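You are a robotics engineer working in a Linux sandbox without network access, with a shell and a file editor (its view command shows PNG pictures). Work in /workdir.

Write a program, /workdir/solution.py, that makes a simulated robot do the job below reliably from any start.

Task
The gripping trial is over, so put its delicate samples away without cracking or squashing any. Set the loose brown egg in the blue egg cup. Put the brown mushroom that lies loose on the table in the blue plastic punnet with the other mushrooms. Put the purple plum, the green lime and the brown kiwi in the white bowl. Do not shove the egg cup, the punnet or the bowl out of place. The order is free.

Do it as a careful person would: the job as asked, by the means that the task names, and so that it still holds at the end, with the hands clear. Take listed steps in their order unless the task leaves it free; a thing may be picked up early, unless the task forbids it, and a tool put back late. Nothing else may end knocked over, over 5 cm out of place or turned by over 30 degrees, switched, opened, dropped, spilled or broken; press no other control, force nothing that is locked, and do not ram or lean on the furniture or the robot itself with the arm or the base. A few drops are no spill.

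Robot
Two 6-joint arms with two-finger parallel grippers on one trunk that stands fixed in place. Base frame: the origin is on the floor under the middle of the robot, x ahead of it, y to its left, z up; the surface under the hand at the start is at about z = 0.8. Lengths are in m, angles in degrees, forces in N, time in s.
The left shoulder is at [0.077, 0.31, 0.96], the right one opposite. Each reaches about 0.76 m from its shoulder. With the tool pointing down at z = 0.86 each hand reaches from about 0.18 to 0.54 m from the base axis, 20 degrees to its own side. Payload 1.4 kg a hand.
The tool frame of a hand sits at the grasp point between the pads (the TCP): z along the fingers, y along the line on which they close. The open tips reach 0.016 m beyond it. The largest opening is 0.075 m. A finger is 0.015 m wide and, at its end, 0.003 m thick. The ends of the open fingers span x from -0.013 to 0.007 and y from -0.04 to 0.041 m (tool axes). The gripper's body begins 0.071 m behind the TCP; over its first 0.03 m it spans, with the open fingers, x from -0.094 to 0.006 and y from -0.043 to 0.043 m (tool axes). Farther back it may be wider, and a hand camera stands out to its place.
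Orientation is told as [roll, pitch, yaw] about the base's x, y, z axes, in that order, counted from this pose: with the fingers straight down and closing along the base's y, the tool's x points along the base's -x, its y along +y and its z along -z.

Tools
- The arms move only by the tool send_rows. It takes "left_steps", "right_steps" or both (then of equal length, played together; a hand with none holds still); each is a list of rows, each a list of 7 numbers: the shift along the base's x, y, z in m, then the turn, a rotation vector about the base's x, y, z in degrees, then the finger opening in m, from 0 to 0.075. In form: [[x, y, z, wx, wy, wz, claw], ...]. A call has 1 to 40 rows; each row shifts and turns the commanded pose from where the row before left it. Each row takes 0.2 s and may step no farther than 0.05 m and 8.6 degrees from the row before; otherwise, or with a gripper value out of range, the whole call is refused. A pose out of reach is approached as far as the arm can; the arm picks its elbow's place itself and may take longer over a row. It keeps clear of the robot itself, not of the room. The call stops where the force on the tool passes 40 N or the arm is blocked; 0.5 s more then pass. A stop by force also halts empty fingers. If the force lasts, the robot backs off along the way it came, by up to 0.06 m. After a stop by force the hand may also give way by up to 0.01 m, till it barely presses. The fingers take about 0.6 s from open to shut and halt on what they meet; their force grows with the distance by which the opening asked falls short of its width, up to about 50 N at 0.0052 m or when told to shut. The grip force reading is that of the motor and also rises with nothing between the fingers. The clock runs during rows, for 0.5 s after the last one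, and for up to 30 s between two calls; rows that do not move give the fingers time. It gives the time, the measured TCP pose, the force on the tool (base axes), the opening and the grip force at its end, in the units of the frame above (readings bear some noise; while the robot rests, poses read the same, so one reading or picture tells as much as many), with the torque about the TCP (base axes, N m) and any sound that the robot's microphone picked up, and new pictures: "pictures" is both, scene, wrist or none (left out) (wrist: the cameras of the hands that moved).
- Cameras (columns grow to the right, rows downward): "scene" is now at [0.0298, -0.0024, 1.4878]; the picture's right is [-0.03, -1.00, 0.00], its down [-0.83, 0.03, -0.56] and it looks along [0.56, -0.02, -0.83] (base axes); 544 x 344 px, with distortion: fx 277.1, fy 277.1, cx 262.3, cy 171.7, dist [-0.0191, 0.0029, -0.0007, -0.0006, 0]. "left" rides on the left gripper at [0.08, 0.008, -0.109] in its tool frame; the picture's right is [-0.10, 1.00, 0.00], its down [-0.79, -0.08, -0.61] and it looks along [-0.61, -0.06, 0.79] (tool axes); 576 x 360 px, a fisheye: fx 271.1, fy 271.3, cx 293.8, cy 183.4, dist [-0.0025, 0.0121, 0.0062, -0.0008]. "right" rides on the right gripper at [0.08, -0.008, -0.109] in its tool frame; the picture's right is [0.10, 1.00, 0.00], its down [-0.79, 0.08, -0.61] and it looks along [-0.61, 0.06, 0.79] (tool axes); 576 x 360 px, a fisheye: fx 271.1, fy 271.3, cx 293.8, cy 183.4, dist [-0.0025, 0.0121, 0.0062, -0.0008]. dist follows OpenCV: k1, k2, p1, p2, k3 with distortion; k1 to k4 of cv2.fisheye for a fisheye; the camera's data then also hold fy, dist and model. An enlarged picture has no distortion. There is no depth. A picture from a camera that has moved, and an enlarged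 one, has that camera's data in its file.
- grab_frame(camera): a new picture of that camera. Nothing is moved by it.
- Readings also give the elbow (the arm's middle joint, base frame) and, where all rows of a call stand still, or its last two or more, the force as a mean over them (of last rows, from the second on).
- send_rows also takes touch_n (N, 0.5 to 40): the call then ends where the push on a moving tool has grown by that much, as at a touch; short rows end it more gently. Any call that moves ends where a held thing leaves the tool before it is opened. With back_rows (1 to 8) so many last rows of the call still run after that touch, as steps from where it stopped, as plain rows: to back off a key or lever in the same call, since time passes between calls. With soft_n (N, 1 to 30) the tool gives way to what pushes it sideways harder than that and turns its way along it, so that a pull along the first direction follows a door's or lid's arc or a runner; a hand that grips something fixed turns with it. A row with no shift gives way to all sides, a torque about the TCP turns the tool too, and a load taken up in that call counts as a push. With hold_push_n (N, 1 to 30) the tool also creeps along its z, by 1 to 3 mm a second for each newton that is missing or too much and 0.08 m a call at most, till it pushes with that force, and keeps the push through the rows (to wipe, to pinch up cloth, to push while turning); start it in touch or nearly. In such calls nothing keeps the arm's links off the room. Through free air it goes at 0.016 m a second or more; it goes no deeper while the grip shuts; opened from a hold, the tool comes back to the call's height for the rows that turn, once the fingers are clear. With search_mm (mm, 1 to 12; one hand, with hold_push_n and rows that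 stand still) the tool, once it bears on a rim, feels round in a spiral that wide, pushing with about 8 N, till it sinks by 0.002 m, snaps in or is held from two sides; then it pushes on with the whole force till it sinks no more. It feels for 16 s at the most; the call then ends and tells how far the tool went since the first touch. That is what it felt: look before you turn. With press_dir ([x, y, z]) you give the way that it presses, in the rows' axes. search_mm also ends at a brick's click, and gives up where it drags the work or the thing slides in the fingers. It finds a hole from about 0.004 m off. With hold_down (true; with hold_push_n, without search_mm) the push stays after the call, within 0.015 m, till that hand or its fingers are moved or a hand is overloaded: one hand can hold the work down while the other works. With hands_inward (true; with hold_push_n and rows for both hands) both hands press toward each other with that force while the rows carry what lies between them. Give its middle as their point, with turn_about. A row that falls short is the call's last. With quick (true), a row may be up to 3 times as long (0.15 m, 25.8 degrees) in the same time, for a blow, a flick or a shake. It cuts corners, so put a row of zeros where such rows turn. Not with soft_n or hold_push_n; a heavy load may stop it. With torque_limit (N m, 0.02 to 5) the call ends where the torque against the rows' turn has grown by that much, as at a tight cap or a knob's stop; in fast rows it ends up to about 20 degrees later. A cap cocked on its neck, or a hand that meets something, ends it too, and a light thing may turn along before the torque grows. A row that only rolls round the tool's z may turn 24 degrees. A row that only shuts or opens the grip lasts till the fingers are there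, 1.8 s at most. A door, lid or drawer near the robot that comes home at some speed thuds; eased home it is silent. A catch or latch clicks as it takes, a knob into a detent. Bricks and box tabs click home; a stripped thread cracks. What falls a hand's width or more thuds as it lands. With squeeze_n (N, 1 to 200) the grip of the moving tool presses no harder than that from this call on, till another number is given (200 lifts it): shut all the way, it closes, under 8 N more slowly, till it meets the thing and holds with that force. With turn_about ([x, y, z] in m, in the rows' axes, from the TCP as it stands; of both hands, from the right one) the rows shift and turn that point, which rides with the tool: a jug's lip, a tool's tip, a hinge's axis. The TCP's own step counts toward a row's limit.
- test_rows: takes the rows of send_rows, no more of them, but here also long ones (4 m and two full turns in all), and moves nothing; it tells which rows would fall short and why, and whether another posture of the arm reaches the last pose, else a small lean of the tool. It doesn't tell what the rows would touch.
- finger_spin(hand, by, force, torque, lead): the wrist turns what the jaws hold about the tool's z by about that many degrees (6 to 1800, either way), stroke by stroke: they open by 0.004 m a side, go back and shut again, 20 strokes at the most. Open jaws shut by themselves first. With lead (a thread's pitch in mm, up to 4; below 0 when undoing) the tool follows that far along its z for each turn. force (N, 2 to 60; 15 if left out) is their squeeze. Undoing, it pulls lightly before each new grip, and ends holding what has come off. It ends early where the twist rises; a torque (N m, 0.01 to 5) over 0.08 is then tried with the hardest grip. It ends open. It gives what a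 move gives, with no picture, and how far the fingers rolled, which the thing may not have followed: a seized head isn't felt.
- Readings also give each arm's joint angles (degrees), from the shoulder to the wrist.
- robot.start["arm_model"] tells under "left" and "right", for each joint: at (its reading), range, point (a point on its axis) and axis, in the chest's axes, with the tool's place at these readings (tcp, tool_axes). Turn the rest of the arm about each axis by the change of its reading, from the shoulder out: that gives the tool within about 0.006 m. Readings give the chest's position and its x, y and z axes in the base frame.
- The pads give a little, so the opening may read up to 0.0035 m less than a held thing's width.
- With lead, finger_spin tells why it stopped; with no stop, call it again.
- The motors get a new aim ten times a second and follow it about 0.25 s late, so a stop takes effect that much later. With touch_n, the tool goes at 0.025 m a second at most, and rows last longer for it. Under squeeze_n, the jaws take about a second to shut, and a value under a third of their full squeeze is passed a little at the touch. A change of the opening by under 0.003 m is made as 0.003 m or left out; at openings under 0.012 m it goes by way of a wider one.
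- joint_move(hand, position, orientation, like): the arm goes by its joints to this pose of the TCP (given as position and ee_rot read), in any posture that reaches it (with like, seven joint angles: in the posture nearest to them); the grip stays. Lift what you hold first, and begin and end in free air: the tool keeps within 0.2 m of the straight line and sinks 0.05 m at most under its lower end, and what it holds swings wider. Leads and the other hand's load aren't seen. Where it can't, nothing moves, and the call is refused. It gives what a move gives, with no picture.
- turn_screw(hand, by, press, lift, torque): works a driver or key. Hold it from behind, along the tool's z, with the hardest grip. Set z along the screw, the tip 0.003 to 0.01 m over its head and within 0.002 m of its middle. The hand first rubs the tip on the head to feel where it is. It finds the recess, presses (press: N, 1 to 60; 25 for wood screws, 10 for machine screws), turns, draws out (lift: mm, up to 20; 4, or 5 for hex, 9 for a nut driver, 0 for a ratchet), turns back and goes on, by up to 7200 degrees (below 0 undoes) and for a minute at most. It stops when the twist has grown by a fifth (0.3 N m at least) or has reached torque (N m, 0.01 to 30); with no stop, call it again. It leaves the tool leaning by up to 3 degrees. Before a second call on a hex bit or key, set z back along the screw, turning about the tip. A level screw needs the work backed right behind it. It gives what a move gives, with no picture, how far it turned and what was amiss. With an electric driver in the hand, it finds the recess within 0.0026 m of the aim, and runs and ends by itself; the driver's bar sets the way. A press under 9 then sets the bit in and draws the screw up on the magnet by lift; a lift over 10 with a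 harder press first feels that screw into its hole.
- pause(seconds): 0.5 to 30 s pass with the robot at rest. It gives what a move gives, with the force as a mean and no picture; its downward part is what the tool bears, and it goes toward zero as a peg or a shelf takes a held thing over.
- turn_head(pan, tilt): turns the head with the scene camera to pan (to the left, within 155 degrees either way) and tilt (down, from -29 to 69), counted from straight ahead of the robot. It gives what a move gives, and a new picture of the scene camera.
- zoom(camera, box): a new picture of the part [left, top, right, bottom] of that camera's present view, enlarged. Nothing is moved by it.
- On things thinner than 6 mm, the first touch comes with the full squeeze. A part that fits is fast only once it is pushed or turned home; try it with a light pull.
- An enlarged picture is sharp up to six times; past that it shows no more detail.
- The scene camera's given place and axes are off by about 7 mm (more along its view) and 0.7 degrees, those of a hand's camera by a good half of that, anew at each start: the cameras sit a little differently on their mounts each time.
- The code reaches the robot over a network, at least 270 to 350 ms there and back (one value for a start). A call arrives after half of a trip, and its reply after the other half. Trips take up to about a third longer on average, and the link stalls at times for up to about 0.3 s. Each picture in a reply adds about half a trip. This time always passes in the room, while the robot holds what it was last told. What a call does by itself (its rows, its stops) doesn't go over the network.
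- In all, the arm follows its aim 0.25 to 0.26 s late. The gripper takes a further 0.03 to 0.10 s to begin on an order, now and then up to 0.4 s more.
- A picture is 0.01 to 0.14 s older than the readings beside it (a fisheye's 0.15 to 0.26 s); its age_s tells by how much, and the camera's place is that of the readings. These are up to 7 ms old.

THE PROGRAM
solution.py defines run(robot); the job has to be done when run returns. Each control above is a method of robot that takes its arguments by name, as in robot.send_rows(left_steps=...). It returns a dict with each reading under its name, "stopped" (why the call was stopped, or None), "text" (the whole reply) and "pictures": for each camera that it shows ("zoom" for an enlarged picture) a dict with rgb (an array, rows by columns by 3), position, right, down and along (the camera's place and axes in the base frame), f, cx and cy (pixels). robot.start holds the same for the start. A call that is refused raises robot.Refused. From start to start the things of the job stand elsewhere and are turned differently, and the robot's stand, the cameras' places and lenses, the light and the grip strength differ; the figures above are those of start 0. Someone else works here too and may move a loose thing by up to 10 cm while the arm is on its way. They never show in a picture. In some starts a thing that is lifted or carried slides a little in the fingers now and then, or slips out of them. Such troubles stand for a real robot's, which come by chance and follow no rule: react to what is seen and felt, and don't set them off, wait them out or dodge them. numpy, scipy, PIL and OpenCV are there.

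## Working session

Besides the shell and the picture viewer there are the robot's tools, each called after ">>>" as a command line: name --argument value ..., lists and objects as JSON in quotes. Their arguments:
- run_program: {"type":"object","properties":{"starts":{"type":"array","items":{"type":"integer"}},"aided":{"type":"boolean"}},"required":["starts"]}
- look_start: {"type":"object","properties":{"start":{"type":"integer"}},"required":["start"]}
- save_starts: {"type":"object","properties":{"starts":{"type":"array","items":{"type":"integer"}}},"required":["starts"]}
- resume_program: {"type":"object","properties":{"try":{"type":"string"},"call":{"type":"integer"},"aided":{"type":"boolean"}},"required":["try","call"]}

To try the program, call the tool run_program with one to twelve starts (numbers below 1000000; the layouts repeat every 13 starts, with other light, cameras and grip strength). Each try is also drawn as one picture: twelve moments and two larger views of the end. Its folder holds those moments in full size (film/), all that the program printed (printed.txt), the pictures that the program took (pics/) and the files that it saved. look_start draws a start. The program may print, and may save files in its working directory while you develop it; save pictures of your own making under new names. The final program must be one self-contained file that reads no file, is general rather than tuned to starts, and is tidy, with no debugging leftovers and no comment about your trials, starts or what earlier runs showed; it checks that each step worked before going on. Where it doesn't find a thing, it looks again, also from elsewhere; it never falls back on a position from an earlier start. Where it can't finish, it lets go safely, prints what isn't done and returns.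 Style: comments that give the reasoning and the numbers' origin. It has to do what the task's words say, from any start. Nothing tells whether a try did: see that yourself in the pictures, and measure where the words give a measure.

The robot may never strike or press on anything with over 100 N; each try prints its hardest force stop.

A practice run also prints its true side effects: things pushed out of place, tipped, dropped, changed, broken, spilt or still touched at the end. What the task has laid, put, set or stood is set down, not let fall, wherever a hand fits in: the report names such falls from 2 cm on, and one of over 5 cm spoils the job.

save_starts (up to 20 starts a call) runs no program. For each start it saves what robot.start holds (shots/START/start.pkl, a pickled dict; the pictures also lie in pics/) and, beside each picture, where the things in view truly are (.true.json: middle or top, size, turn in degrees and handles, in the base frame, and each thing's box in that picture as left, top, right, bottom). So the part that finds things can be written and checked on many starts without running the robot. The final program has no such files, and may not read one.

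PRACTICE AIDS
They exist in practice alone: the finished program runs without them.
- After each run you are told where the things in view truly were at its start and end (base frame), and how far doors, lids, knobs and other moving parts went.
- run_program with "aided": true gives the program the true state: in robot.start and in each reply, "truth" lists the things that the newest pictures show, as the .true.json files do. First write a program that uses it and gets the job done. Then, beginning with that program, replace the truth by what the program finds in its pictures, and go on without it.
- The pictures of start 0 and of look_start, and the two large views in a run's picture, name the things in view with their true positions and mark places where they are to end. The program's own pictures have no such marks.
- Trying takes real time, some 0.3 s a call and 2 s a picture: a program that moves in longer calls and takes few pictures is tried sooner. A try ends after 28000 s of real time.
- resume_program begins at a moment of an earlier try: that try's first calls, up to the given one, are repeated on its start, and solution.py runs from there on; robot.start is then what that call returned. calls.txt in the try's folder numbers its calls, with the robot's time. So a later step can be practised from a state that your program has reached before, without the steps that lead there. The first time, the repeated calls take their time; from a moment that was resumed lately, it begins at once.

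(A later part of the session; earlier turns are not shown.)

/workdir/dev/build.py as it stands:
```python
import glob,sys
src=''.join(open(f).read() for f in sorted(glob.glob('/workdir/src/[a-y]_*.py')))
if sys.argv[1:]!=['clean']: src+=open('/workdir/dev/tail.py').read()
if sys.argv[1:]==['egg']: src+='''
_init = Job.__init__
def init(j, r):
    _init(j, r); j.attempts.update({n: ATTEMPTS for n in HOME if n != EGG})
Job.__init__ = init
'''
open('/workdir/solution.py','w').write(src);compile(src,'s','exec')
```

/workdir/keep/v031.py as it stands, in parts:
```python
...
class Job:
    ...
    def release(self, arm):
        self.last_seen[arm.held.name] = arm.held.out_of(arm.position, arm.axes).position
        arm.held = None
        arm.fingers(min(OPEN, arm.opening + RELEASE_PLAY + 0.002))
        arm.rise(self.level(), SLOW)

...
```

>>> run_program --starts '[8015,118,114,7013,137,124]' --aided true

```text
start 8015: the program ran to its end; ended at 296 s after 159 calls; force stops 0; side effects: none; picture: runs/037_start8015/film.png
truly, at the start (base frame, m): egg middle [0.492, 0.46, 0.82], turned -160.0 degrees; egg cup middle [0.627, 0.36, 0.831], turned 133.0 degrees; brown mushroom middle [0.502, 0.121, 0.819], turned -30.0 degrees; mushroom punnet middle [0.64, 0.159, 0.825], turned -90.0 degrees; plum middle [0.604, -0.227, 0.827]; cereal bowl middle [0.642, -0.065, 0.834], turned -1.0 degrees; lime middle [0.506, -0.142, 0.824]; kiwi middle [0.5, -0.037, 0.823]; small brown mushroom middle [0.618, 0.222, 0.82], turned 109.0 degrees; white mushroom middle [0.66, 0.194, 0.819], turned 10.0 degrees; small brown mushroom middle [0.615, 0.098, 0.821], turned -50.0 degrees; small brown mushroom middle [0.645, 0.134, 0.82], turned 42.0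 degrees; white mushroom middle [0.682, 0.129, 0.818], turned -132.0 degrees
truly, at the end (base frame, m): egg middle [0.627, 0.36, 0.86], turned -49.0 degrees; egg cup middle [0.627, 0.36, 0.831], turned 132.0 degrees; brown mushroom middle [0.61, 0.168, 0.822], turned 75.0 degrees; mushroom punnet middle [0.64, 0.159, 0.825], turned -90.0 degrees; plum middle [0.643, -0.101, 0.847]; cereal bowl middle [0.642, -0.065, 0.834], turned -1.0 degrees; lime middle [0.606, -0.063, 0.843]; kiwi middle [0.661, -0.052, 0.836]; force gauge middle [0.611, -0.88, 1.042], slid to -0.0 (shut 0.0, open 0.065)
truly, parts that move: force gauge slides from 0 (shut) to 65 (open) mm: -0 at the start, -0 to -0 on the way, -0 at the end
the kiwi is in the bowl
the lime is in the bowl
the plum is in the bowl
the mushroom is in the punnet
the egg is in the egg cup

start 118: the program ran to its end; ended at 285 s after 159 calls; force stops 0; side effects: none; picture: runs/037_start118/film.png
truly, at the start (base frame, m): egg middle [0.606, 0.235, 0.819], turned 65.0 degrees; egg cup middle [0.597, 0.389, 0.831], turned -69.0 degrees; brown mushroom middle [0.554, 0.007, 0.819], turned 30.0 degrees; mushroom punnet middle [0.687, 0.12, 0.825], turned -90.0 degrees; plum middle [0.641, -0.36, 0.827]; cereal bowl middle [0.677, -0.11, 0.834], turned -90.0 degrees; lime middle [0.586, -0.282, 0.824]; kiwi middle [0.502, -0.09, 0.823]; small brown mushroom middle [0.665, 0.183, 0.82], turned 109.0 degrees; white mushroom middle [0.707, 0.155, 0.819], turned 10.0 degrees; small brown mushroom middle [0.662, 0.059, 0.821], turned -50.0 degrees; small brown mushroom middle [0.692, 0.095, 0.82], turned 42.0 degrees; white mushroom middle [0.729, 0.09, 0.818], turned -132.0 degrees
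truly, at the end (base frame, m): egg middle [0.597, 0.389, 0.86], turned -168.0 degrees; egg cup middle [0.597, 0.389, 0.831], turned -68.0 degrees; brown mushroom middle [0.666, 0.126, 0.824], turned 55.0 degrees; mushroom punnet middle [0.687, 0.12, 0.825], turned -90.0 degrees; plum middle [0.694, -0.145, 0.862]; cereal bowl middle [0.677, -0.11, 0.834], turned -90.0 degrees; lime middle [0.647, -0.123, 0.847]; kiwi middle [0.698, -0.1, 0.836]; force gauge middle [0.611, -0.88, 1.042], slid to -0.0 (shut 0.0, open 0.065)
truly, parts that move: left soft finger upper link turns from 0 (shut) to 40 (open) degrees: -0.1 at the start, -0.1 to -0.1 on the way, -0.1 at the end; left soft finger tip turns from 0 (shut) to 40 (open) degrees: -0 at the start, -0 to -0 on the way, -0 at the end; left soft finger lower link turns from 0 (shut) to 40 (open) degrees: -0.1 at the start, -0.1 to -0.1 on the way, -0.1 at the end; left soft finger root turns from 0 (shut) to 40 (open) degrees: -0.2 at the start, -0.2 to -0.2 on the way, -0.2 at the end; right soft finger tip turns from 0 (shut) to 40 (open) degrees: -0 at the start, -0 to -0 on the way, -0 at the end; right soft finger upper link turns from 0 (shut) to 40 (open) degrees: -0.1 at the start, -0.1 to -0.1 on the way, -0.1 at the end; right soft finger lower link turns from 0 (shut) to 40 (open) degrees: -0.1 at the start, -0.1 to -0.1 on the way, -0.1 at the end; right soft finger root turns from 0 (shut) to 40 (open) degrees: -0.2 at the start, -0.2 to -0.2 on the way, -0.2 at the end
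the kiwi is in the bowl
the lime is in the bowl
the plum is in the bowl
the mushroom is in the punnet
the egg is in the egg cup

start 114: the program ran to its end; ended at 274 s after 154 calls; force stops 0; side effects: none; picture: runs/037_start114/film.png
truly, at the start (base frame, m): egg middle [0.522, 0.222, 0.819], turned 10.0 degrees; egg cup middle [0.644, 0.322, 0.831], turned -142.0 degrees; brown mushroom middle [0.531, 0.016, 0.819], turned 12.0 degrees; mushroom punnet middle [0.683, 0.07, 0.825], turned -90.0 degrees; plum middle [0.658, -0.352, 0.827]; cereal bowl middle [0.672, -0.148, 0.834], turned -166.0 degrees; lime middle [0.477, -0.215, 0.824]; kiwi middle [0.515, -0.067, 0.823]; small brown mushroom middle [0.661, 0.133, 0.82], turned 109.0 degrees; white mushroom middle [0.703, 0.105, 0.819], turned 10.0 degrees; small brown mushroom middle [0.688, 0.045, 0.82], turned 42.0 degrees; small brown mushroom middle [0.658, 0.009, 0.821], turned -50.0 degrees; white mushroom middle [0.725, 0.04, 0.818], turned -132.0 degrees
truly, at the end (base frame, m): egg middle [0.644, 0.322, 0.86], turned -32.0 degrees; egg cup middle [0.644, 0.322, 0.831], turned -142.0 degrees; brown mushroom middle [0.666, 0.081, 0.824], turned 17.0 degrees; mushroom punnet middle [0.682, 0.07, 0.825], turned -90.0 degrees; plum middle [0.664, -0.109, 0.854]; cereal bowl middle [0.672, -0.148, 0.834], turned -166.0 degrees; lime middle [0.641, -0.154, 0.846]; kiwi middle [0.696, -0.146, 0.836]
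truly, parts that move: left soft finger upper link turns from 0 (shut) to 40 (open) degrees: -0.1 at the start, -0.1 to -0.1 on the way, -0.1 at the end; left soft finger tip turns from 0 (shut) to 40 (open) degrees: -0 at the start, -0 to -0 on the way, -0 at the end; left soft finger lower link turns from 0 (shut) to 40 (open) degrees: -0.1 at the start, -0.1 to -0.1 on the way, -0.1 at the end; left soft finger root turns from 0 (shut) to 40 (open) degrees: -0.2 at the start, -0.2 to -0.2 on the way, -0.2 at the end
the kiwi is in the bowl
the lime is in the bowl
the plum is in the bowl
the mushroom is in the punnet
the egg is in the egg cup

start 7013: the program ran to its end; ended at 288 s after 154 calls; force stops 0; side effects: none; picture: runs/037_start7013/film.png
truly, at the start (base frame, m): egg middle [0.468, 0.318, 0.819], turned -148.0 degrees; egg cup middle [0.618, 0.282, 0.831], turned 63.0 degrees; brown mushroom middle [0.451, 0.044, 0.819], turned 145.0 degrees; mushroom punnet middle [0.59, 0.086, 0.825], turned -90.0 degrees; plum middle [0.631, -0.36, 0.827]; cereal bowl middle [0.58, -0.144, 0.834], turned -90.0 degrees; lime middle [0.541, -0.379, 0.824]; kiwi middle [0.434, -0.121, 0.823]; small brown mushroom middle [0.565, 0.025, 0.821], turned -50.0 degrees; small brown mushroom middle [0.595, 0.061, 0.82], turned 42.0 degrees; small brown mushroom middle [0.568, 0.149, 0.82], turned 109.0 degrees; white mushroom middle [0.632, 0.056, 0.818], turned -132.0 degrees
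truly, at the end (base frame, m): egg middle [0.618, 0.282, 0.859], turned -22.0 degrees; egg cup middle [0.618, 0.282, 0.831], turned 63.0 degrees; brown mushroom middle [0.559, 0.079, 0.823], turned -120.0 degrees; mushroom punnet middle [0.59, 0.086, 0.825], turned -90.0 degrees; plum middle [0.555, -0.175, 0.855]; cereal bowl middle [0.58, -0.144, 0.834], turned -90.0 degrees; lime middle [0.55, -0.12, 0.856]; kiwi middle [0.595, -0.146, 0.833]; force gauge middle [0.561, -0.88, 1.042], slid to -0.0 (shut 0.0, open 0.065)
truly, parts that move: left soft finger upper link turns from 0 (shut) to 40 (open) degrees: -0.1 at the start, -0.1 to -0.1 on the way, -0.1 at the end; left soft finger tip turns from 0 (shut) to 40 (open) degrees: -0 at the start, -0 to -0 on the way, -0 at the end; left soft finger lower link turns from 0 (shut) to 40 (open) degrees: -0.1 at the start, -0.1 to -0.1 on the way, -0.1 at the end; left soft finger root turns from 0 (shut) to 40 (open) degrees: -0.2 at the start, -0.2 to -0.2 on the way, -0.2 at the end; right soft finger tip turns from 0 (shut) to 40 (open) degrees: -0 at the start, -0 to -0 on the way, -0 at the end; right soft finger upper link turns from 0 (shut) to 40 (open) degrees: -0.1 at the start, -0.1 to -0.1 on the way, -0.1 at the end; right soft finger lower link turns from 0 (shut) to 40 (open) degrees: -0.1 at the start, -0.1 to -0.1 on the way, -0.1 at the end; right soft finger root turns from 0 (shut) to 40 (open) degrees: -0.2 at the start, -0.2 to -0.2 on the way, -0.2 at the end
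the kiwi is in the bowl
the lime is in the bowl
the plum is in the bowl
the mushroom is in the punnet
the egg is in the egg cup

start 137: the program ran to its end; ended at 288 s after 156 calls; force stops 0; side effects: none; picture: runs/037_start137/film.png
truly, at the start (base frame, m): egg middle [0.492, 0.46, 0.82], turned -160.0 degrees; egg cup middle [0.627, 0.36, 0.831], turned 133.0 degrees; brown mushroom middle [0.502, 0.121, 0.819], turned -30.0 degrees; mushroom punnet middle [0.64, 0.159, 0.825], turned -90.0 degrees; plum middle [0.604, -0.227, 0.827]; cereal bowl middle [0.642, -0.065, 0.834], turned -1.0 degrees; lime middle [0.506, -0.142, 0.824]; kiwi middle [0.5, -0.037, 0.823]; small brown mushroom middle [0.618, 0.222, 0.82], turned 109.0 degrees; white mushroom middle [0.66, 0.194, 0.819], turned 10.0 degrees; small brown mushroom middle [0.615, 0.098, 0.821], turned -50.0 degrees; small brown mushroom middle [0.645, 0.134, 0.82], turned 42.0 degrees; white mushroom middle [0.682, 0.129, 0.818], turned -132.0 degrees
truly, at the end (base frame, m): egg middle [0.627, 0.359, 0.859], turned -84.0 degrees; egg cup middle [0.627, 0.36, 0.831], turned 133.0 degrees; brown mushroom middle [0.603, 0.173, 0.822], turned 75.0 degrees; mushroom punnet middle [0.64, 0.159, 0.825], turned -90.0 degrees; plum middle [0.607, -0.046, 0.852]; cereal bowl middle [0.642, -0.065, 0.834], turned -1.0 degrees; lime middle [0.627, -0.094, 0.84]; kiwi middle [0.659, -0.046, 0.837]; force gauge middle [0.611, -0.88, 1.042], slid to -0.0 (shut 0.0, open 0.065)
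truly, parts that move: force gauge slides from 0 (shut) to 65 (open) mm: -0 at the start, -0 to -0 on the way, -0 at the end
the kiwi is in the bowl
the lime is in the bowl
the plum is in the bowl
the mushroom is in the punnet
the egg is in the egg cup

start 124: the program ran to its end; ended at 286 s after 158 calls; force stops 0; side effects: none; picture: runs/037_start124/film.png
truly, at the start (base frame, m): egg middle [0.492, 0.46, 0.82], turned -160.0 degrees; egg cup middle [0.627, 0.36, 0.831], turned 133.0 degrees; brown mushroom middle [0.502, 0.121, 0.819], turned -30.0 degrees; mushroom punnet middle [0.64, 0.159, 0.825], turned -90.0 degrees; plum middle [0.604, -0.227, 0.827]; cereal bowl middle [0.642, -0.065, 0.834], turned -1.0 degrees; lime middle [0.506, -0.142, 0.824]; kiwi middle [0.5, -0.037, 0.823]; small brown mushroom middle [0.618, 0.222, 0.82], turned 109.0 degrees; white mushroom middle [0.66, 0.194, 0.819], turned 10.0 degrees; small brown mushroom middle [0.615, 0.098, 0.821], turned -50.0 degrees; small brown mushroom middle [0.645, 0.134, 0.82], turned 42.0 degrees; white mushroom middle [0.682, 0.129, 0.818], turned -132.0 degrees
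truly, at the end (base frame, m): egg middle [0.628, 0.359, 0.86], turned -89.0 degrees; egg cup middle [0.628, 0.359, 0.831], turned 132.0 degrees; brown mushroom middle [0.603, 0.175, 0.822], turned 78.0 degrees; mushroom punnet middle [0.64, 0.159, 0.825], turned -90.0 degrees; plum middle [0.61, -0.043, 0.849]; cereal bowl middle [0.642, -0.065, 0.834], turned -1.0 degrees; lime middle [0.622, -0.093, 0.841]; kiwi middle [0.661, -0.05, 0.836]; force gauge middle [0.611, -0.88, 1.042], slid to -0.0 (shut 0.0, open 0.065)
truly, parts that move: force gauge slides from 0 (shut) to 65 (open) mm: -0 at the start, -0 to -0 on the way, -0 at the end
the kiwi is in the bowl
the lime is in the bowl
the plum is in the bowl
the mushroom is in the punnet
the egg is in the egg cup
```

```bash
cd /workdir/dev; python dr3.py 037; cp -r ../src ../keep/src037
```

```text
1 037_start118  kiwi 16[57,74] lime 15[60,74] plum 18[65] mush 14[66] egg 10[49,73]
6 037_start7013  kiwi 7[61,72] lime 6[67] plum 9[58,72] mush 19[53] egg 13[49,74]
7 037_start124  kiwi 12[57,64,74] lime 14[54,75] plum 20[55,69] mush 13[54] egg 19[50,75]
7 037_start137  kiwi 9[58,68,72] lime 17[63] plum 17[54,65] mush 16[53] egg 20[50,74]
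7 037_start8015  kiwi 15[57,68,75] lime 9[53,74] plum 27[55,69] mush 19[63] egg 19[50,75]
10 037_start114  kiwi 13[57,75] lime 10[54,72] plum 24[61,64] mush 15[52] egg 13[49,74]
```

```bash
cd /workdir/dev; python build.py clean; cd ..; awk 'length>120{print FILENAME": "FNR": "length}' solution.py; cp solution.py keep/v038.py; grep -c "development only" solution.py
```

```text
0
```

>>> run_program --starts '[300,301,302,303,304,305,306,307,308,309,310,311]'

```text
start 300: the program ran to its end; ended at 267 s after 140 calls; force stops 0; side effects: none; picture: runs/038_start300/film.png
truly, at the start (base frame, m): egg middle [0.606, 0.235, 0.819], turned 65.0 degrees; egg cup middle [0.597, 0.389, 0.831], turned -69.0 degrees; brown mushroom middle [0.554, 0.007, 0.819], turned 30.0 degrees; mushroom punnet middle [0.687, 0.12, 0.825], turned -90.0 degrees; plum middle [0.641, -0.36, 0.827]; cereal bowl middle [0.677, -0.11, 0.834], turned -90.0 degrees; lime middle [0.586, -0.282, 0.824]; kiwi middle [0.502, -0.09, 0.823]; small brown mushroom middle [0.665, 0.183, 0.82], turned 109.0 degrees; white mushroom middle [0.707, 0.155, 0.819], turned 10.0 degrees; small brown mushroom middle [0.662, 0.059, 0.821], turned -50.0 degrees; small brown mushroom middle [0.692, 0.095, 0.82], turned 42.0 degrees; white mushroom middle [0.729, 0.09, 0.818], turned -132.0 degrees
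truly, at the end (base frame, m): egg middle [0.596, 0.388, 0.859], turned -170.0 degrees; egg cup middle [0.596, 0.388, 0.831], turned -69.0 degrees; brown mushroom middle [0.658, 0.126, 0.823], turned 50.0 degrees; mushroom punnet middle [0.687, 0.12, 0.825], turned -90.0 degrees; plum middle [0.692, -0.148, 0.861]; cereal bowl middle [0.677, -0.11, 0.834], turned -90.0 degrees; lime middle [0.712, -0.088, 0.865]; kiwi middle [0.67, -0.11, 0.831]; gauge power key middle [0.578, -0.864, 0.995], slid to -0.0 (shut 0.0, open 0.002); gauge zero key middle [0.578, -0.896, 0.995], slid to -0.0 (shut 0.0, open 0.002); force gauge middle [0.611, -0.88, 1.042], slid to -0.0 (shut 0.0, open 0.065)
truly, parts that move: gauge power key slides from 0 (shut) to 2 (open) mm: -0 at the start, -0 to -0 on the way, -0 at the end; gauge zero key slides from 0 (shut) to 2 (open) mm: -0 at the start, -0 to -0 on the way, -0 at the end; force gauge slides from 0 (shut) to 65 (open) mm: -0 at the start, -0 to -0 on the way, -0 at the end; left soft finger upper link turns from 0 (shut) to 40 (open) degrees: -0.1 at the start, -0.1 to -0.1 on the way, -0.1 at the end; left soft finger tip turns from 0 (shut) to 40 (open) degrees: -0 at the start, -0 to -0 on the way, -0 at the end; left soft finger lower link turns from 0 (shut) to 40 (open) degrees: -0.1 at the start, -0.1 to -0.1 on the way, -0.1 at the end; left soft finger root turns from 0 (shut) to 40 (open) degrees: -0.2 at the start, -0.2 to -0.2 on the way, -0.2 at the end; right soft finger tip turns from 0 (shut) to 40 (open) degrees: -0 at the start, -0 to -0 on the way, -0 at the end
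the bowl is not where it was; looking again
the kiwi is in the bowl
the lime is in the bowl
the plum is in the bowl
the mushroom is in the punnet
the egg is in the egg cup

start 301: the program ran to its end; ended at 270 s after 138 calls; force stops 0; side effects: none; picture: runs/038_start301/film.png
truly, at the start (base frame, m): egg middle [0.507, 0.402, 0.819], turned -163.0 degrees; egg cup middle [0.618, 0.268, 0.831], turned 53.0 degrees; brown mushroom middle [0.421, 0.125, 0.819], turned -179.0 degrees; mushroom punnet middle [0.624, 0.12, 0.825], turned -90.0 degrees; plum middle [0.577, -0.343, 0.827]; cereal bowl middle [0.632, -0.064, 0.834], turned 2.0 degrees; lime middle [0.662, -0.272, 0.824]; kiwi middle [0.505, 0.064, 0.823]; small brown mushroom middle [0.599, 0.059, 0.821], turned -50.0 degrees
truly, at the end (base frame, m): egg middle [0.618, 0.268, 0.859], turned -61.0 degrees; egg cup middle [0.618, 0.267, 0.831], turned 52.0 degrees; brown mushroom middle [0.587, 0.135, 0.823], turned 179.0 degrees; mushroom punnet middle [0.624, 0.12, 0.825], turned -90.0 degrees; plum middle [0.643, -0.102, 0.86]; cereal bowl middle [0.632, -0.064, 0.834], turned 2.0 degrees; lime middle [0.597, -0.078, 0.855]; kiwi middle [0.646, -0.056, 0.833]; force gauge middle [0.561, -0.88, 1.042], slid to -0.0 (shut 0.0, open 0.065)
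truly, parts that move: left soft finger upper link turns from 0 (shut) to 40 (open) degrees: -0.1 at the start, -0.1 to -0.1 on the way, -0.1 at the end; left soft finger tip turns from 0 (shut) to 40 (open) degrees: -0 at the start, -0 to -0 on the way, -0 at the end; left soft finger lower link turns from 0 (shut) to 40 (open) degrees: -0.1 at the start, -0.1 to -0.1 on the way, -0.1 at the end; left soft finger root turns from 0 (shut) to 40 (open) degrees: -0.2 at the start, -0.2 to -0.2 on the way, -0.2 at the end; right soft finger tip turns from 0 (shut) to 40 (open) degrees: -0 at the start, -0 to -0 on the way, -0 at the end; right soft finger upper link turns from 0 (shut) to 40 (open) degrees: -0.1 at the start, -0.1 to -0.1 on the way, -0.1 at the end; right soft finger lower link turns from 0 (shut) to 40 (open) degrees: -0.1 at the start, -0.1 to -0.1 on the way, -0.1 at the end; right soft finger root turns from 0 (shut) to 40 (open) degrees: -0.2 at the start, -0.2 to -0.2 on the way, -0.2 at the end
the kiwi is in the bowl
the lime is in the bowl
the plum is in the bowl
the mushroom is in the punnet
the egg is in the egg cup

start 302: the program ran to its end; ended at 282 s after 142 calls; force stops 0; side effects: none; picture: runs/038_start302/film.png
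truly, at the start (base frame, m): egg middle [0.626, 0.366, 0.82], turned -94.0 degrees; egg cup middle [0.639, 0.443, 0.831], turned -119.0 degrees; brown mushroom middle [0.525, 0.214, 0.819], turned -180.0 degrees; mushroom punnet middle [0.64, 0.151, 0.825], turned -90.0 degrees; plum middle [0.664, -0.316, 0.827]; cereal bowl middle [0.63, -0.079, 0.834], turned -90.0 degrees; lime middle [0.505, -0.101, 0.824]; kiwi middle [0.513, 0.046, 0.823]; small brown mushroom middle [0.618, 0.214, 0.82], turned 109.0 degrees; white mushroom middle [0.66, 0.186, 0.819], turned 10.0 degrees; small brown mushroom middle [0.645, 0.126, 0.82], turned 42.0 degrees; small brown mushroom middle [0.615, 0.09, 0.821], turned -50.0 degrees; white mushroom middle [0.682, 0.121, 0.818], turned -132.0 degrees
truly, at the end (base frame, m): egg middle [0.638, 0.445, 0.859], turned 143.0 degrees; egg cup middle [0.638, 0.444, 0.831], turned -119.0 degrees; brown mushroom middle [0.614, 0.156, 0.823], turned -173.0 degrees; mushroom punnet middle [0.64, 0.151, 0.825], turned -90.0 degrees; plum middle [0.589, -0.071, 0.857]; cereal bowl middle [0.63, -0.079, 0.834], turned -90.0 degrees; lime middle [0.62, -0.112, 0.841]; kiwi middle [0.642, -0.064, 0.833]; gauge power key middle [0.578, -0.864, 0.995], slid to -0.0 (shut 0.0, open 0.002); force gauge middle [0.611, -0.88, 1.042], slid to -0.0 (shut 0.0, open 0.065)
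truly, parts that move: gauge power key slides from 0 (shut) to 2 (open) mm: -0 at the start, -0 to -0 on the way, -0 at the end; force gauge slides from 0 (shut) to 65 (open) mm: -0 at the start, -0 to -0 on the way, -0 at the end; left soft finger upper link turns from 0 (shut) to 40 (open) degrees: -0.1 at the start, -0.1 to -0.1 on the way, -0.1 at the end; left soft finger tip turns from 0 (shut) to 40 (open) degrees: -0 at the start, -0 to -0 on the way, -0 at the end; left soft finger lower link turns from 0 (shut) to 40 (open) degrees: -0.1 at the start, -0.1 to -0.1 on the way, -0.1 at the end; left soft finger root turns from 0 (shut) to 40 (open) degrees: -0.2 at the start, -0.2 to -0.2 on the way, -0.2 at the end; air pump switch slides from 0 (shut) to 16 (open) mm: 0 at the start, 0 to 0 on the way, 0 at the end
the kiwi is in the bowl
the lime is in the bowl
the plum is in the bowl
the mushroom is in the punnet
the egg is in the egg cup

start 303: the program ran to its end; ended at 293 s after 140 calls; force stops 0; side effects: none; picture: runs/038_start303/film.png
truly, at the start (base frame, m): egg middle [0.412, 0.438, 0.819], turned -73.0 degrees; egg cup middle [0.432, 0.351, 0.831], turned -112.0 degrees; brown mushroom middle [0.435, 0.277, 0.819], turned -5.0 degrees; mushroom punnet middle [0.54, 0.153, 0.825], turned -90.0 degrees; plum middle [0.505, -0.223, 0.827]; cereal bowl middle [0.53, -0.09, 0.834], turned 90.0 degrees; lime middle [0.468, -0.334, 0.824]; kiwi middle [0.395, 0.055, 0.823]; small brown mushroom middle [0.518, 0.216, 0.82], turned 109.0 degrees; white mushroom middle [0.56, 0.188, 0.819], turned 10.0 degrees; small brown mushroom middle [0.545, 0.128, 0.82], turned 42.0 degrees; small brown mushroom middle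 [0.515, 0.092, 0.821], turned -50.0 degrees; white mushroom middle [0.582, 0.123, 0.818], turned -132.0 degrees
truly, at the end (base frame, m): egg middle [0.432, 0.351, 0.869], turned -30.0 degrees; egg cup middle [0.432, 0.351, 0.831], turned -112.0 degrees; brown mushroom middle [0.508, 0.158, 0.823], turned 58.0 degrees; mushroom punnet middle [0.54, 0.153, 0.825], turned -90.0 degrees; plum middle [0.527, -0.051, 0.854]; cereal bowl middle [0.53, -0.09, 0.834], turned 90.0 degrees; lime middle [0.493, -0.099, 0.846]; kiwi middle [0.55, -0.097, 0.835]; gauge power key middle [0.478, -0.864, 0.995], slid to -0.0 (shut 0.0, open 0.002); force gauge middle [0.511, -0.88, 1.042], slid to -0.0 (shut 0.0, open 0.065)
truly, parts that move: gauge power key slides from 0 (shut) to 2 (open) mm: -0 at the start, -0 to -0 on the way, -0 at the end; force gauge slides from 0 (shut) to 65 (open) mm: -0 at the start, -0 to -0 on the way, -0 at the end; left soft finger upper link turns from 0 (shut) to 40 (open) degrees: -0.1 at the start, -0.1 to -0.1 on the way, -0.1 at the end; left soft finger tip turns from 0 (shut) to 40 (open) degrees: -0 at the start, -0 to -0 on the way, -0 at the end; left soft finger lower link turns from 0 (shut) to 40 (open) degrees: -0.1 at the start, -0.1 to -0.1 on the way, -0.1 at the end; left soft finger root turns from 0 (shut) to 40 (open) degrees: -0.2 at the start, -0.2 to -0.2 on the way, -0.2 at the end
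the kiwi is in the bowl
the lime is in the bowl
the plum is in the bowl
the mushroom is in the punnet
the egg is in the egg cup

start 304: the program ran to its end; ended at 311 s after 158 calls; force stops 0; side effects: none; picture: runs/038_start304/film.png
truly, at the start (base frame, m): egg middle [0.47, 0.333, 0.819], turned 2.0 degrees; egg cup middle [0.667, 0.366, 0.831], turned 27.0 degrees; brown mushroom middle [0.497, 0.241, 0.819], turned -6.0 degrees; mushroom punnet middle [0.622, 0.17, 0.825], turned -90.0 degrees; plum middle [0.666, -0.333, 0.827]; cereal bowl middle [0.574, -0.047, 0.834], turned 67.0 degrees; lime middle [0.475, -0.242, 0.824]; kiwi middle [0.451, 0.124, 0.823]; small brown mushroom middle [0.6, 0.233, 0.82], turned 109.0 degrees; white mushroom middle [0.642, 0.205, 0.819], turned 10.0 degrees; small brown mushroom middle [0.597, 0.109, 0.821], turned -50.0 degrees; small brown mushroom middle [0.627, 0.145, 0.82], turned 42.0 degrees; white mushroom middle [0.664, 0.14, 0.818], turned -132.0 degrees
truly, at the end (base frame, m): egg middle [0.667, 0.366, 0.859], turned -32.0 degrees; egg cup middle [0.667, 0.366, 0.831], turned 27.0 degrees; brown mushroom middle [0.591, 0.176, 0.823], turned 105.0 degrees; mushroom punnet middle [0.622, 0.17, 0.825], turned -90.0 degrees; plum middle [0.544, -0.028, 0.848]; cereal bowl middle [0.574, -0.047, 0.834], turned 67.0 degrees; lime middle [0.551, -0.079, 0.849]; kiwi middle [0.591, -0.042, 0.833]; gauge zero key middle [0.528, -0.846, 0.995], slid to -0.0 (shut 0.0, open 0.002); force gauge middle [0.561, -0.83, 1.042], slid to -0.0 (shut 0.0, open 0.065)
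truly, parts that move: force gauge slides from 0 (shut) to 65 (open) mm: -0 at the start, -0 to -0 on the way, -0 at the end; gauge zero key slides from 0 (shut) to 2 (open) mm: -0 at the start, -0 to -0 on the way, -0 at the end; left soft finger tip turns from 0 (shut) to 40 (open) degrees: -0 at the start, -0 to -0 on the way, -0 at the end; left soft finger upper link turns from 0 (shut) to 40 (open) degrees: -0.1 at the start, -0.1 to -0.1 on the way, -0.1 at the end; left soft finger lower link turns from 0 (shut) to 40 (open) degrees: -0.1 at the start, -0.1 to -0.1 on the way, -0.1 at the end; left soft finger root turns from 0 (shut) to 40 (open) degrees: -0.2 at the start, -0.2 to -0.2 on the way, -0.2 at the end; air pump switch slides from 0 (shut) to 16 (open) mm: 0 at the start, 0 to 0 on the way, 0 at the end; right soft finger tip turns from 0 (shut) to 40 (open) degrees: -0 at the start, -0 to -0 on the way, -0 at the end
the mushroom slipped out of the fingers; looking again
the kiwi is in the bowl
the lime is in the bowl
the plum is in the bowl
the mushroom is in the punnet
the egg is in the egg cup

start 305: the program ran to its end; ended at 339 s after 165 calls; force stops 0; side effects: none; picture: runs/038_start305/film.png
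truly, at the start (base frame, m): egg middle [0.468, 0.318, 0.819], turned -148.0 degrees; egg cup middle [0.618, 0.282, 0.831], turned 63.0 degrees; brown mushroom middle [0.451, 0.044, 0.819], turned 145.0 degrees; mushroom punnet middle [0.59, 0.086, 0.825], turned -90.0 degrees; plum middle [0.631, -0.36, 0.827]; cereal bowl middle [0.58, -0.144, 0.834], turned -90.0 degrees; lime middle [0.541, -0.379, 0.824]; kiwi middle [0.434, -0.121, 0.823]; small brown mushroom middle [0.565, 0.025, 0.821], turned -50.0 degrees; small brown mushroom middle [0.595, 0.061, 0.82], turned 42.0 degrees; white mushroom middle [0.632, 0.056, 0.818], turned -132.0 degrees; small brown mushroom middle [0.568, 0.149, 0.82], turned 109.0 degrees
truly, at the end (base frame, m): egg middle [0.618, 0.282, 0.859], turned -55.0 degrees; egg cup middle [0.618, 0.282, 0.831], turned 64.0 degrees; brown mushroom middle [0.554, 0.099, 0.822], turned -106.0 degrees; mushroom punnet middle [0.59, 0.086, 0.825], turned -90.0 degrees; plum middle [0.566, -0.104, 0.857]; cereal bowl middle [0.58, -0.144, 0.834], turned -90.0 degrees; lime middle [0.544, -0.153, 0.852]; kiwi middle [0.597, -0.139, 0.834]; gauge power key middle [0.528, -0.864, 0.995], slid to -0.0 (shut 0.0, open 0.002); force gauge middle [0.561, -0.88, 1.042], slid to -0.0 (shut 0.0, open 0.065)
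truly, parts that move: gauge power key slides from 0 (shut) to 2 (open) mm: -0 at the start, -0 to -0 on the way, -0 at the end; force gauge slides from 0 (shut) to 65 (open) mm: -0 at the start, -0 to -0 on the way, -0 at the end; left soft finger upper link turns from 0 (shut) to 40 (open) degrees: -0.1 at the start, -0.1 to -0.1 on the way, -0.1 at the end; left soft finger tip turns from 0 (shut) to 40 (open) degrees: -0 at the start, -0 to -0 on the way, -0 at the end; left soft finger lower link turns from 0 (shut) to 40 (open) degrees: -0.1 at the start, -0.1 to -0.1 on the way, -0.1 at the end; left soft finger root turns from 0 (shut) to 40 (open) degrees: -0.2 at the start, -0.2 to -0.2 on the way, -0.2 at the end; right soft finger tip turns from 0 (shut) to 40 (open) degrees: -0 at the start, -0 to -0 on the way, -0 at the end; right soft finger upper link turns from 0 (shut) to 40 (open) degrees: -0.1 at the start, -0.1 to -0.1 on the way, -0.1 at the end
the mushroom slipped out of the fingers; looking again
the kiwi is in the bowl
the lime is in the bowl
the plum is in the bowl
the mushroom is in the punnet
the egg is in the egg cup

start 306: the program ran to its end; ended at 271 s after 139 calls; force stops 0; side effects: none; picture: runs/038_start306/film.png
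truly, at the start (base frame, m): egg middle [0.492, 0.46, 0.82], turned -160.0 degrees; egg cup middle [0.627, 0.36, 0.831], turned 133.0 degrees; brown mushroom middle [0.502, 0.121, 0.819], turned -30.0 degrees; mushroom punnet middle [0.64, 0.159, 0.825], turned -90.0 degrees; plum middle [0.604, -0.227, 0.827]; cereal bowl middle [0.642, -0.065, 0.834], turned -1.0 degrees; lime middle [0.506, -0.142, 0.824]; kiwi middle [0.5, -0.037, 0.823]; small brown mushroom middle [0.618, 0.222, 0.82], turned 109.0 degrees; white mushroom middle [0.66, 0.194, 0.819], turned 10.0 degrees; small brown mushroom middle [0.615, 0.098, 0.821], turned -50.0 degrees; small brown mushroom middle [0.645, 0.134, 0.82], turned 42.0 degrees; white mushroom middle [0.682, 0.129, 0.818], turned -132.0 degrees
truly, at the end (base frame, m): egg middle [0.627, 0.36, 0.86], turned -87.0 degrees; egg cup middle [0.627, 0.36, 0.831], turned 132.0 degrees; brown mushroom middle [0.603, 0.175, 0.822], turned 83.0 degrees; mushroom punnet middle [0.64, 0.159, 0.825], turned -90.0 degrees; plum middle [0.637, -0.104, 0.853]; cereal bowl middle [0.642, -0.065, 0.834], turned -1.0 degrees; lime middle [0.608, -0.062, 0.844]; kiwi middle [0.665, -0.058, 0.836]; force gauge middle [0.611, -0.88, 1.042], slid to -0.0 (shut 0.0, open 0.065)
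truly, parts that move: force gauge slides from 0 (shut) to 65 (open) mm: -0 at the start, -0 to -0 on the way, -0 at the end
the kiwi is in the bowl
the lime is in the bowl
the plum is in the bowl
the mushroom is in the punnet
the egg is in the egg cup

start 307: the program ran to its end; ended at 332 s after 156 calls; force stops 0; side effects: none; picture: runs/038_start307/film.png
truly, at the start (base frame, m): egg middle [0.485, 0.422, 0.82], turned -110.0 degrees; egg cup middle [0.639, 0.302, 0.831], turned -56.0 degrees; brown mushroom middle [0.423, 0.129, 0.819], turned 17.0 degrees; mushroom punnet middle [0.59, 0.162, 0.825], turned -90.0 degrees; plum middle [0.635, -0.335, 0.827]; cereal bowl middle [0.558, -0.155, 0.834], turned 15.0 degrees; lime middle [0.476, -0.36, 0.824]; kiwi middle [0.439, 0.015, 0.823]; small brown mushroom middle [0.568, 0.225, 0.82], turned 109.0 degrees; small brown mushroom middle [0.565, 0.101, 0.821], turned -50.0 degrees
truly, at the end (base frame, m): egg middle [0.638, 0.302, 0.868], turned 0.0 degrees; egg cup middle [0.638, 0.301, 0.831], turned -55.0 degrees; brown mushroom middle [0.565, 0.163, 0.824], turned 41.0 degrees; mushroom punnet middle [0.59, 0.162, 0.825], turned -90.0 degrees; plum middle [0.508, -0.177, 0.848]; cereal bowl middle [0.482, -0.148, 0.834], turned 14.0 degrees; lime middle [0.45, -0.167, 0.85]; kiwi middle [0.489, -0.13, 0.834]; force gauge middle [0.561, -0.88, 1.042], slid to -0.0 (shut 0.0, open 0.065)
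truly, parts that move: force gauge slides from 0 (shut) to 65 (open) mm: -0 at the start, -0 to -0 on the way, -0 at the end; left soft finger upper link turns from 0 (shut) to 40 (open) degrees: -0.1 at the start, -0.1 to -0.1 on the way, -0.1 at the end; left soft finger tip turns from 0 (shut) to 40 (open) degrees: -0 at the start, -0 to -0 on the way, -0 at the end; left soft finger lower link turns from 0 (shut) to 40 (open) degrees: -0.1 at the start, -0.1 to -0.1 on the way, -0.1 at the end; left soft finger root turns from 0 (shut) to 40 (open) degrees: -0.2 at the start, -0.2 to -0.2 on the way, -0.2 at the end; air pump switch slides from 0 (shut) to 16 (open) mm: 0 at the start, 0 to 0 on the way, 0 at the end; right soft finger tip turns from 0 (shut) to 40 (open) degrees: -0 at the start, -0 to -0 on the way, -0 at the end; right soft finger lower link turns from 0 (shut) to 40 (open) degrees: -0.1 at the start, -0.1 to -0.1 on the way, -0.1 at the end
the bowl is not where it was; looking again
the kiwi is in the bowl
the lime is in the bowl
the plum is in the bowl
the mushroom is in the punnet
the egg is in the egg cup

start 308: the program ran to its end; ended at 311 s after 139 calls; force stops 0; side effects: none; picture: runs/038_start308/film.png
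truly, at the start (base frame, m): egg middle [0.462, 0.287, 0.819], turned -23.0 degrees; egg cup middle [0.417, 0.415, 0.831], turned -15.0 degrees; brown mushroom middle [0.386, 0.092, 0.819], turned -98.0 degrees; mushroom punnet middle [0.505, 0.169, 0.825], turned -90.0 degrees; plum middle [0.497, -0.268, 0.827]; cereal bowl middle [0.495, -0.06, 0.834], turned -90.0 degrees; lime middle [0.373, -0.223, 0.824]; kiwi middle [0.367, 0.011, 0.823]; small brown mushroom middle [0.483, 0.232, 0.82], turned 110.0 degrees; white mushroom middle [0.525, 0.204, 0.819], turned 11.0 degrees; small brown mushroom middle [0.48, 0.108, 0.821], turned -50.0 degrees; left soft finger upper link middle [0.705, -0.603, 0.885], turned to -0.1 degrees (shut 0.0, open 40.0); left soft finger lower link middle [0.705, -0.603, 0.862], turned to -0.1 degrees (shut 0.0, open 40.0); left soft finger tip middle [0.705, -0.604, 0.908], turned to -0.0 degrees (shut 0.0, open 40.0); left soft finger root middle [0.705, -0.603, 0.839], turned to -0.2 degrees (shut 0.0, open 40.0); small foam sheet middle [0.825, -0.304, 0.802], turned -90.0 degrees
truly, at the end (base frame, m): egg middle [0.412, 0.416, 0.861], turned -17.0 degrees; egg cup middle [0.412, 0.416, 0.831], turned -15.0 degrees; brown mushroom middle [0.482, 0.177, 0.823], turned 15.0 degrees; mushroom punnet middle [0.505, 0.169, 0.825], turned -90.0 degrees; plum middle [0.468, -0.027, 0.856]; cereal bowl middle [0.495, -0.06, 0.834], turned -90.0 degrees; lime middle [0.466, -0.078, 0.847]; kiwi middle [0.513, -0.059, 0.833]; force gauge middle [0.511, -0.83, 1.042], slid to -0.0 (shut 0.0, open 0.065)
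truly, parts that move: left soft finger upper link turns from 0 (shut) to 40 (open) degrees: -0.1 at the start, -0.1 to -0.1 on the way, -0.1 at the end; left soft finger lower link turns from 0 (shut) to 40 (open) degrees: -0.1 at the start, -0.1 to -0.1 on the way, -0.1 at the end; left soft finger tip turns from 0 (shut) to 40 (open) degrees: -0 at the start, -0 to -0 on the way, -0 at the end; left soft finger root turns from 0 (shut) to 40 (open) degrees: -0.2 at the start, -0.2 to -0.2 on the way, -0.2 at the end; force gauge slides from 0 (shut) to 65 (open) mm: -0 at the start, -0 to -0 on the way, -0 at the end; gauge power key slides from 0 (shut) to 2 (open) mm: -0 at the start, -0 to -0 on the way, -0 at the end
the kiwi is in the bowl
the lime is in the bowl
the plum is in the bowl
the mushroom is in the punnet
the egg is in the egg cup

start 309: the program ran to its end; ended at 273 s after 143 calls; force stops 0; side effects: none; picture: runs/038_start309/film.png
truly, at the start (base frame, m): egg middle [0.522, 0.222, 0.819], turned 10.0 degrees; egg cup middle [0.644, 0.322, 0.831], turned -142.0 degrees; brown mushroom middle [0.531, 0.016, 0.819], turned 12.0 degrees; mushroom punnet middle [0.683, 0.07, 0.825], turned -90.0 degrees; plum middle [0.658, -0.352, 0.827]; cereal bowl middle [0.672, -0.148, 0.834], turned -166.0 degrees; lime middle [0.477, -0.215, 0.824]; kiwi middle [0.515, -0.067, 0.823]; small brown mushroom middle [0.661, 0.133, 0.82], turned 109.0 degrees; white mushroom middle [0.703, 0.105, 0.819], turned 10.0 degrees; small brown mushroom middle [0.688, 0.045, 0.82], turned 42.0 degrees; small brown mushroom middle [0.658, 0.009, 0.821], turned -50.0 degrees; white mushroom middle [0.725, 0.04, 0.818], turned -132.0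 degrees
truly, at the end (base frame, m): egg middle [0.645, 0.322, 0.859], turned -33.0 degrees; egg cup middle [0.644, 0.322, 0.831], turned -142.0 degrees; brown mushroom middle [0.662, 0.078, 0.824], turned 22.0 degrees; mushroom punnet middle [0.683, 0.07, 0.825], turned -90.0 degrees; plum middle [0.659, -0.111, 0.851]; cereal bowl middle [0.672, -0.148, 0.834], turned -166.0 degrees; lime middle [0.643, -0.158, 0.844]; kiwi middle [0.697, -0.146, 0.836]
truly, parts that move: left soft finger upper link turns from 0 (shut) to 40 (open) degrees: -0.1 at the start, -0.1 to -0.1 on the way, -0.1 at the end; left soft finger tip turns from 0 (shut) to 40 (open) degrees: -0 at the start, -0 to -0 on the way, -0 at the end; left soft finger lower link turns from 0 (shut) to 40 (open) degrees: -0.1 at the start, -0.1 to -0.1 on the way, -0.1 at the end; left soft finger root turns from 0 (shut) to 40 (open) degrees: -0.2 at the start, -0.2 to -0.2 on the way, -0.2 at the end
the kiwi is in the bowl
the lime is in the bowl
the plum is in the bowl
the mushroom is in the punnet
the egg is in the egg cup

start 310: the program ran to its end; ended at 283 s after 152 calls; force stops 0; side effects: none; picture: runs/038_start310/film.png
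truly, at the start (base frame, m): egg middle [0.613, 0.182, 0.825], turned -68.0 degrees; egg cup middle [0.6, 0.29, 0.831], turned 50.0 degrees; brown mushroom middle [0.474, 0.111, 0.819], turned -130.0 degrees; mushroom punnet middle [0.588, 0.069, 0.825], turned -90.0 degrees; plum middle [0.561, -0.411, 0.827]; cereal bowl middle [0.578, -0.16, 0.834], turned -90.0 degrees; lime middle [0.456, -0.344, 0.824]; kiwi middle [0.448, -0.156, 0.823]; small brown mushroom middle [0.566, 0.132, 0.82], turned 109.0 degrees; white mushroom middle [0.608, 0.104, 0.819], turned 10.0 degrees; small brown mushroom middle [0.593, 0.045, 0.82], turned 43.0 degrees; small brown mushroom middle [0.562, 0.008, 0.821], turned -50.0 degrees; white mushroom middle [0.63, 0.039, 0.818], turned -133.0 degrees
truly, at the end (base frame, m): egg middle [0.599, 0.289, 0.868], turned -65.0 degrees; egg cup middle [0.599, 0.289, 0.831], turned 50.0 degrees; brown mushroom middle [0.569, 0.073, 0.824], turned -158.0 degrees; mushroom punnet middle [0.588, 0.068, 0.825], turned -90.0 degrees; plum middle [0.562, -0.197, 0.848]; cereal bowl middle [0.577, -0.161, 0.834], turned -92.0 degrees; lime middle [0.541, -0.145, 0.85]; kiwi middle [0.596, -0.156, 0.834]
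truly, parts that move: left soft finger upper link turns from 0 (shut) to 40 (open) degrees: -0.1 at the start, -0.1 to -0.1 on the way, -0.1 at the end; left soft finger tip turns from 0 (shut) to 40 (open) degrees: -0 at the start, -0 to -0 on the way, -0 at the end; left soft finger lower link turns from 0 (shut) to 40 (open) degrees: -0.1 at the start, -0.1 to -0.1 on the way, -0.1 at the end; left soft finger root turns from 0 (shut) to 40 (open) degrees: -0.2 at the start, -0.2 to -0.2 on the way, -0.2 at the end; air pump switch slides from 0 (shut) to 16 (open) mm: 0 at the start, 0 to 0 on the way, 0 at the end; right soft finger tip turns from 0 (shut) to 40 (open) degrees: -0 at the start, -0 to -0 on the way, -0 at the end; right soft finger upper link turns from 0 (shut) to 40 (open) degrees: -0.1 at the start, -0.1 to -0.1 on the way, -0.1 at the end; right soft finger lower link turns from 0 (shut) to 40 (open) degrees: -0.1 at the start, -0.1 to -0.1 on the way, -0.1 at the end
the kiwi is in the bowl
the lime is in the bowl
the plum is in the bowl
the mushroom is in the punnet
the egg is in the egg cup

start 311: the program ran to its end; ended at 291 s after 143 calls; force stops 0; side effects: none; picture: runs/038_start311/film.png
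truly, at the start (base frame, m): egg middle [0.512, 0.29, 0.819], turned -53.0 degrees; egg cup middle [0.592, 0.368, 0.831], turned 10.0 degrees; brown mushroom middle [0.376, 0.091, 0.819], turned 5.0 degrees; mushroom punnet middle [0.593, 0.07, 0.825], turned -90.0 degrees; plum middle [0.624, -0.33, 0.827]; cereal bowl middle [0.6, -0.124, 0.834], turned 2.0 degrees; lime middle [0.462, -0.33, 0.824]; kiwi middle [0.459, 0.047, 0.823]; small brown mushroom middle [0.568, 0.009, 0.821], turned -50.0 degrees; small brown mushroom middle [0.598, 0.045, 0.82], turned 42.0 degrees; white mushroom middle [0.635, 0.04, 0.818], turned -132.0 degrees
truly, at the end (base frame, m): egg middle [0.593, 0.369, 0.869], turned -170.0 degrees; egg cup middle [0.593, 0.369, 0.831], turned 10.0 degrees; brown mushroom middle [0.558, 0.079, 0.822], turned 56.0 degrees; mushroom punnet middle [0.593, 0.07, 0.825], turned -90.0 degrees; plum middle [0.59, -0.164, 0.855]; cereal bowl middle [0.6, -0.124, 0.834], turned 2.0 degrees; lime middle [0.566, -0.116, 0.849]; kiwi middle [0.619, -0.122, 0.834]; force gauge middle [0.511, -0.93, 1.042], slid to -0.0 (shut 0.0, open 0.065)
truly, parts that move: force gauge slides from 0 (shut) to 65 (open) mm: -0 at the start, -0 to -0 on the way, -0 at the end; left soft finger tip turns from 0 (shut) to 40 (open) degrees: -0 at the start, -0 to -0 on the way, -0 at the end; left soft finger upper link turns from 0 (shut) to 40 (open) degrees: -0.1 at the start, -0.1 to -0.1 on the way, -0.1 at the end; left soft finger lower link turns from 0 (shut) to 40 (open) degrees: -0.1 at the start, -0.1 to -0.1 on the way, -0.1 at the end; left soft finger root turns from 0 (shut) to 40 (open) degrees: -0.2 at the start, -0.2 to -0.2 on the way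, -0.2 at the end; air pump switch slides from 0 (shut) to 16 (open) mm: 0 at the start, 0 to 0 on the way, 0 at the end
the kiwi is in the bowl
the lime is in the bowl
the plum is in the bowl
the mushroom is in the punnet
the egg is in the egg cup
```

```bash
cd /workdir; cmp solution.py keep/v038.py && echo same; wc solution.py; ls runs | tail -14; ls runs/038_start300; grep -n -i -E "open\(|pickle|truth|start [0-9]|trial|debug" solution.py | head
```

```text
same
 1675 11623 92500 solution.py
037_start7013
037_start8015
038_start300
038_start301
038_start302
038_start303
038_start304
038_start305
038_start306
038_start307
038_start308
038_start309
038_start310
038_start311
calls.txt
film
film.png
pics
printed.txt
solution.py
```

```bash
cd /workdir; ls runs/038_start300/film; python -c "
from PIL import Image
im=Image.open('runs/038_start300/film.png'); print(im.size)
"; cat runs/038_start300/printed.txt; for s in 304 305 307; do echo == $s; cat runs/038_start$s/printed.txt; done
```

```text
00_0s.png
01_18s.png
02_39s.png
03_57s.png
04_74s.png
05_98s.png
06_120s.png
07_142s.png
08_172s.png
09_189s.png
10_221s.png
11_267s.png
(1280, 1000)
the bowl is not where it was; looking again
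the kiwi is in the bowl
the lime is in the bowl
the plum is in the bowl
the mushroom is in the punnet
the egg is in the egg cup
== 304
the mushroom slipped out of the fingers; looking again
the kiwi is in the bowl
the lime is in the bowl
the plum is in the bowl
the mushroom is in the punnet
the egg is in the egg cup
== 305
the mushroom slipped out of the fingers; looking again
the kiwi is in the bowl
the lime is in the bowl
the plum is in the bowl
the mushroom is in the punnet
the egg is in the egg cup
== 307
the bowl is not where it was; looking again
the kiwi is in the bowl
the lime is in the bowl
the plum is in the bowl
the mushroom is in the punnet
the egg is in the egg cup
```

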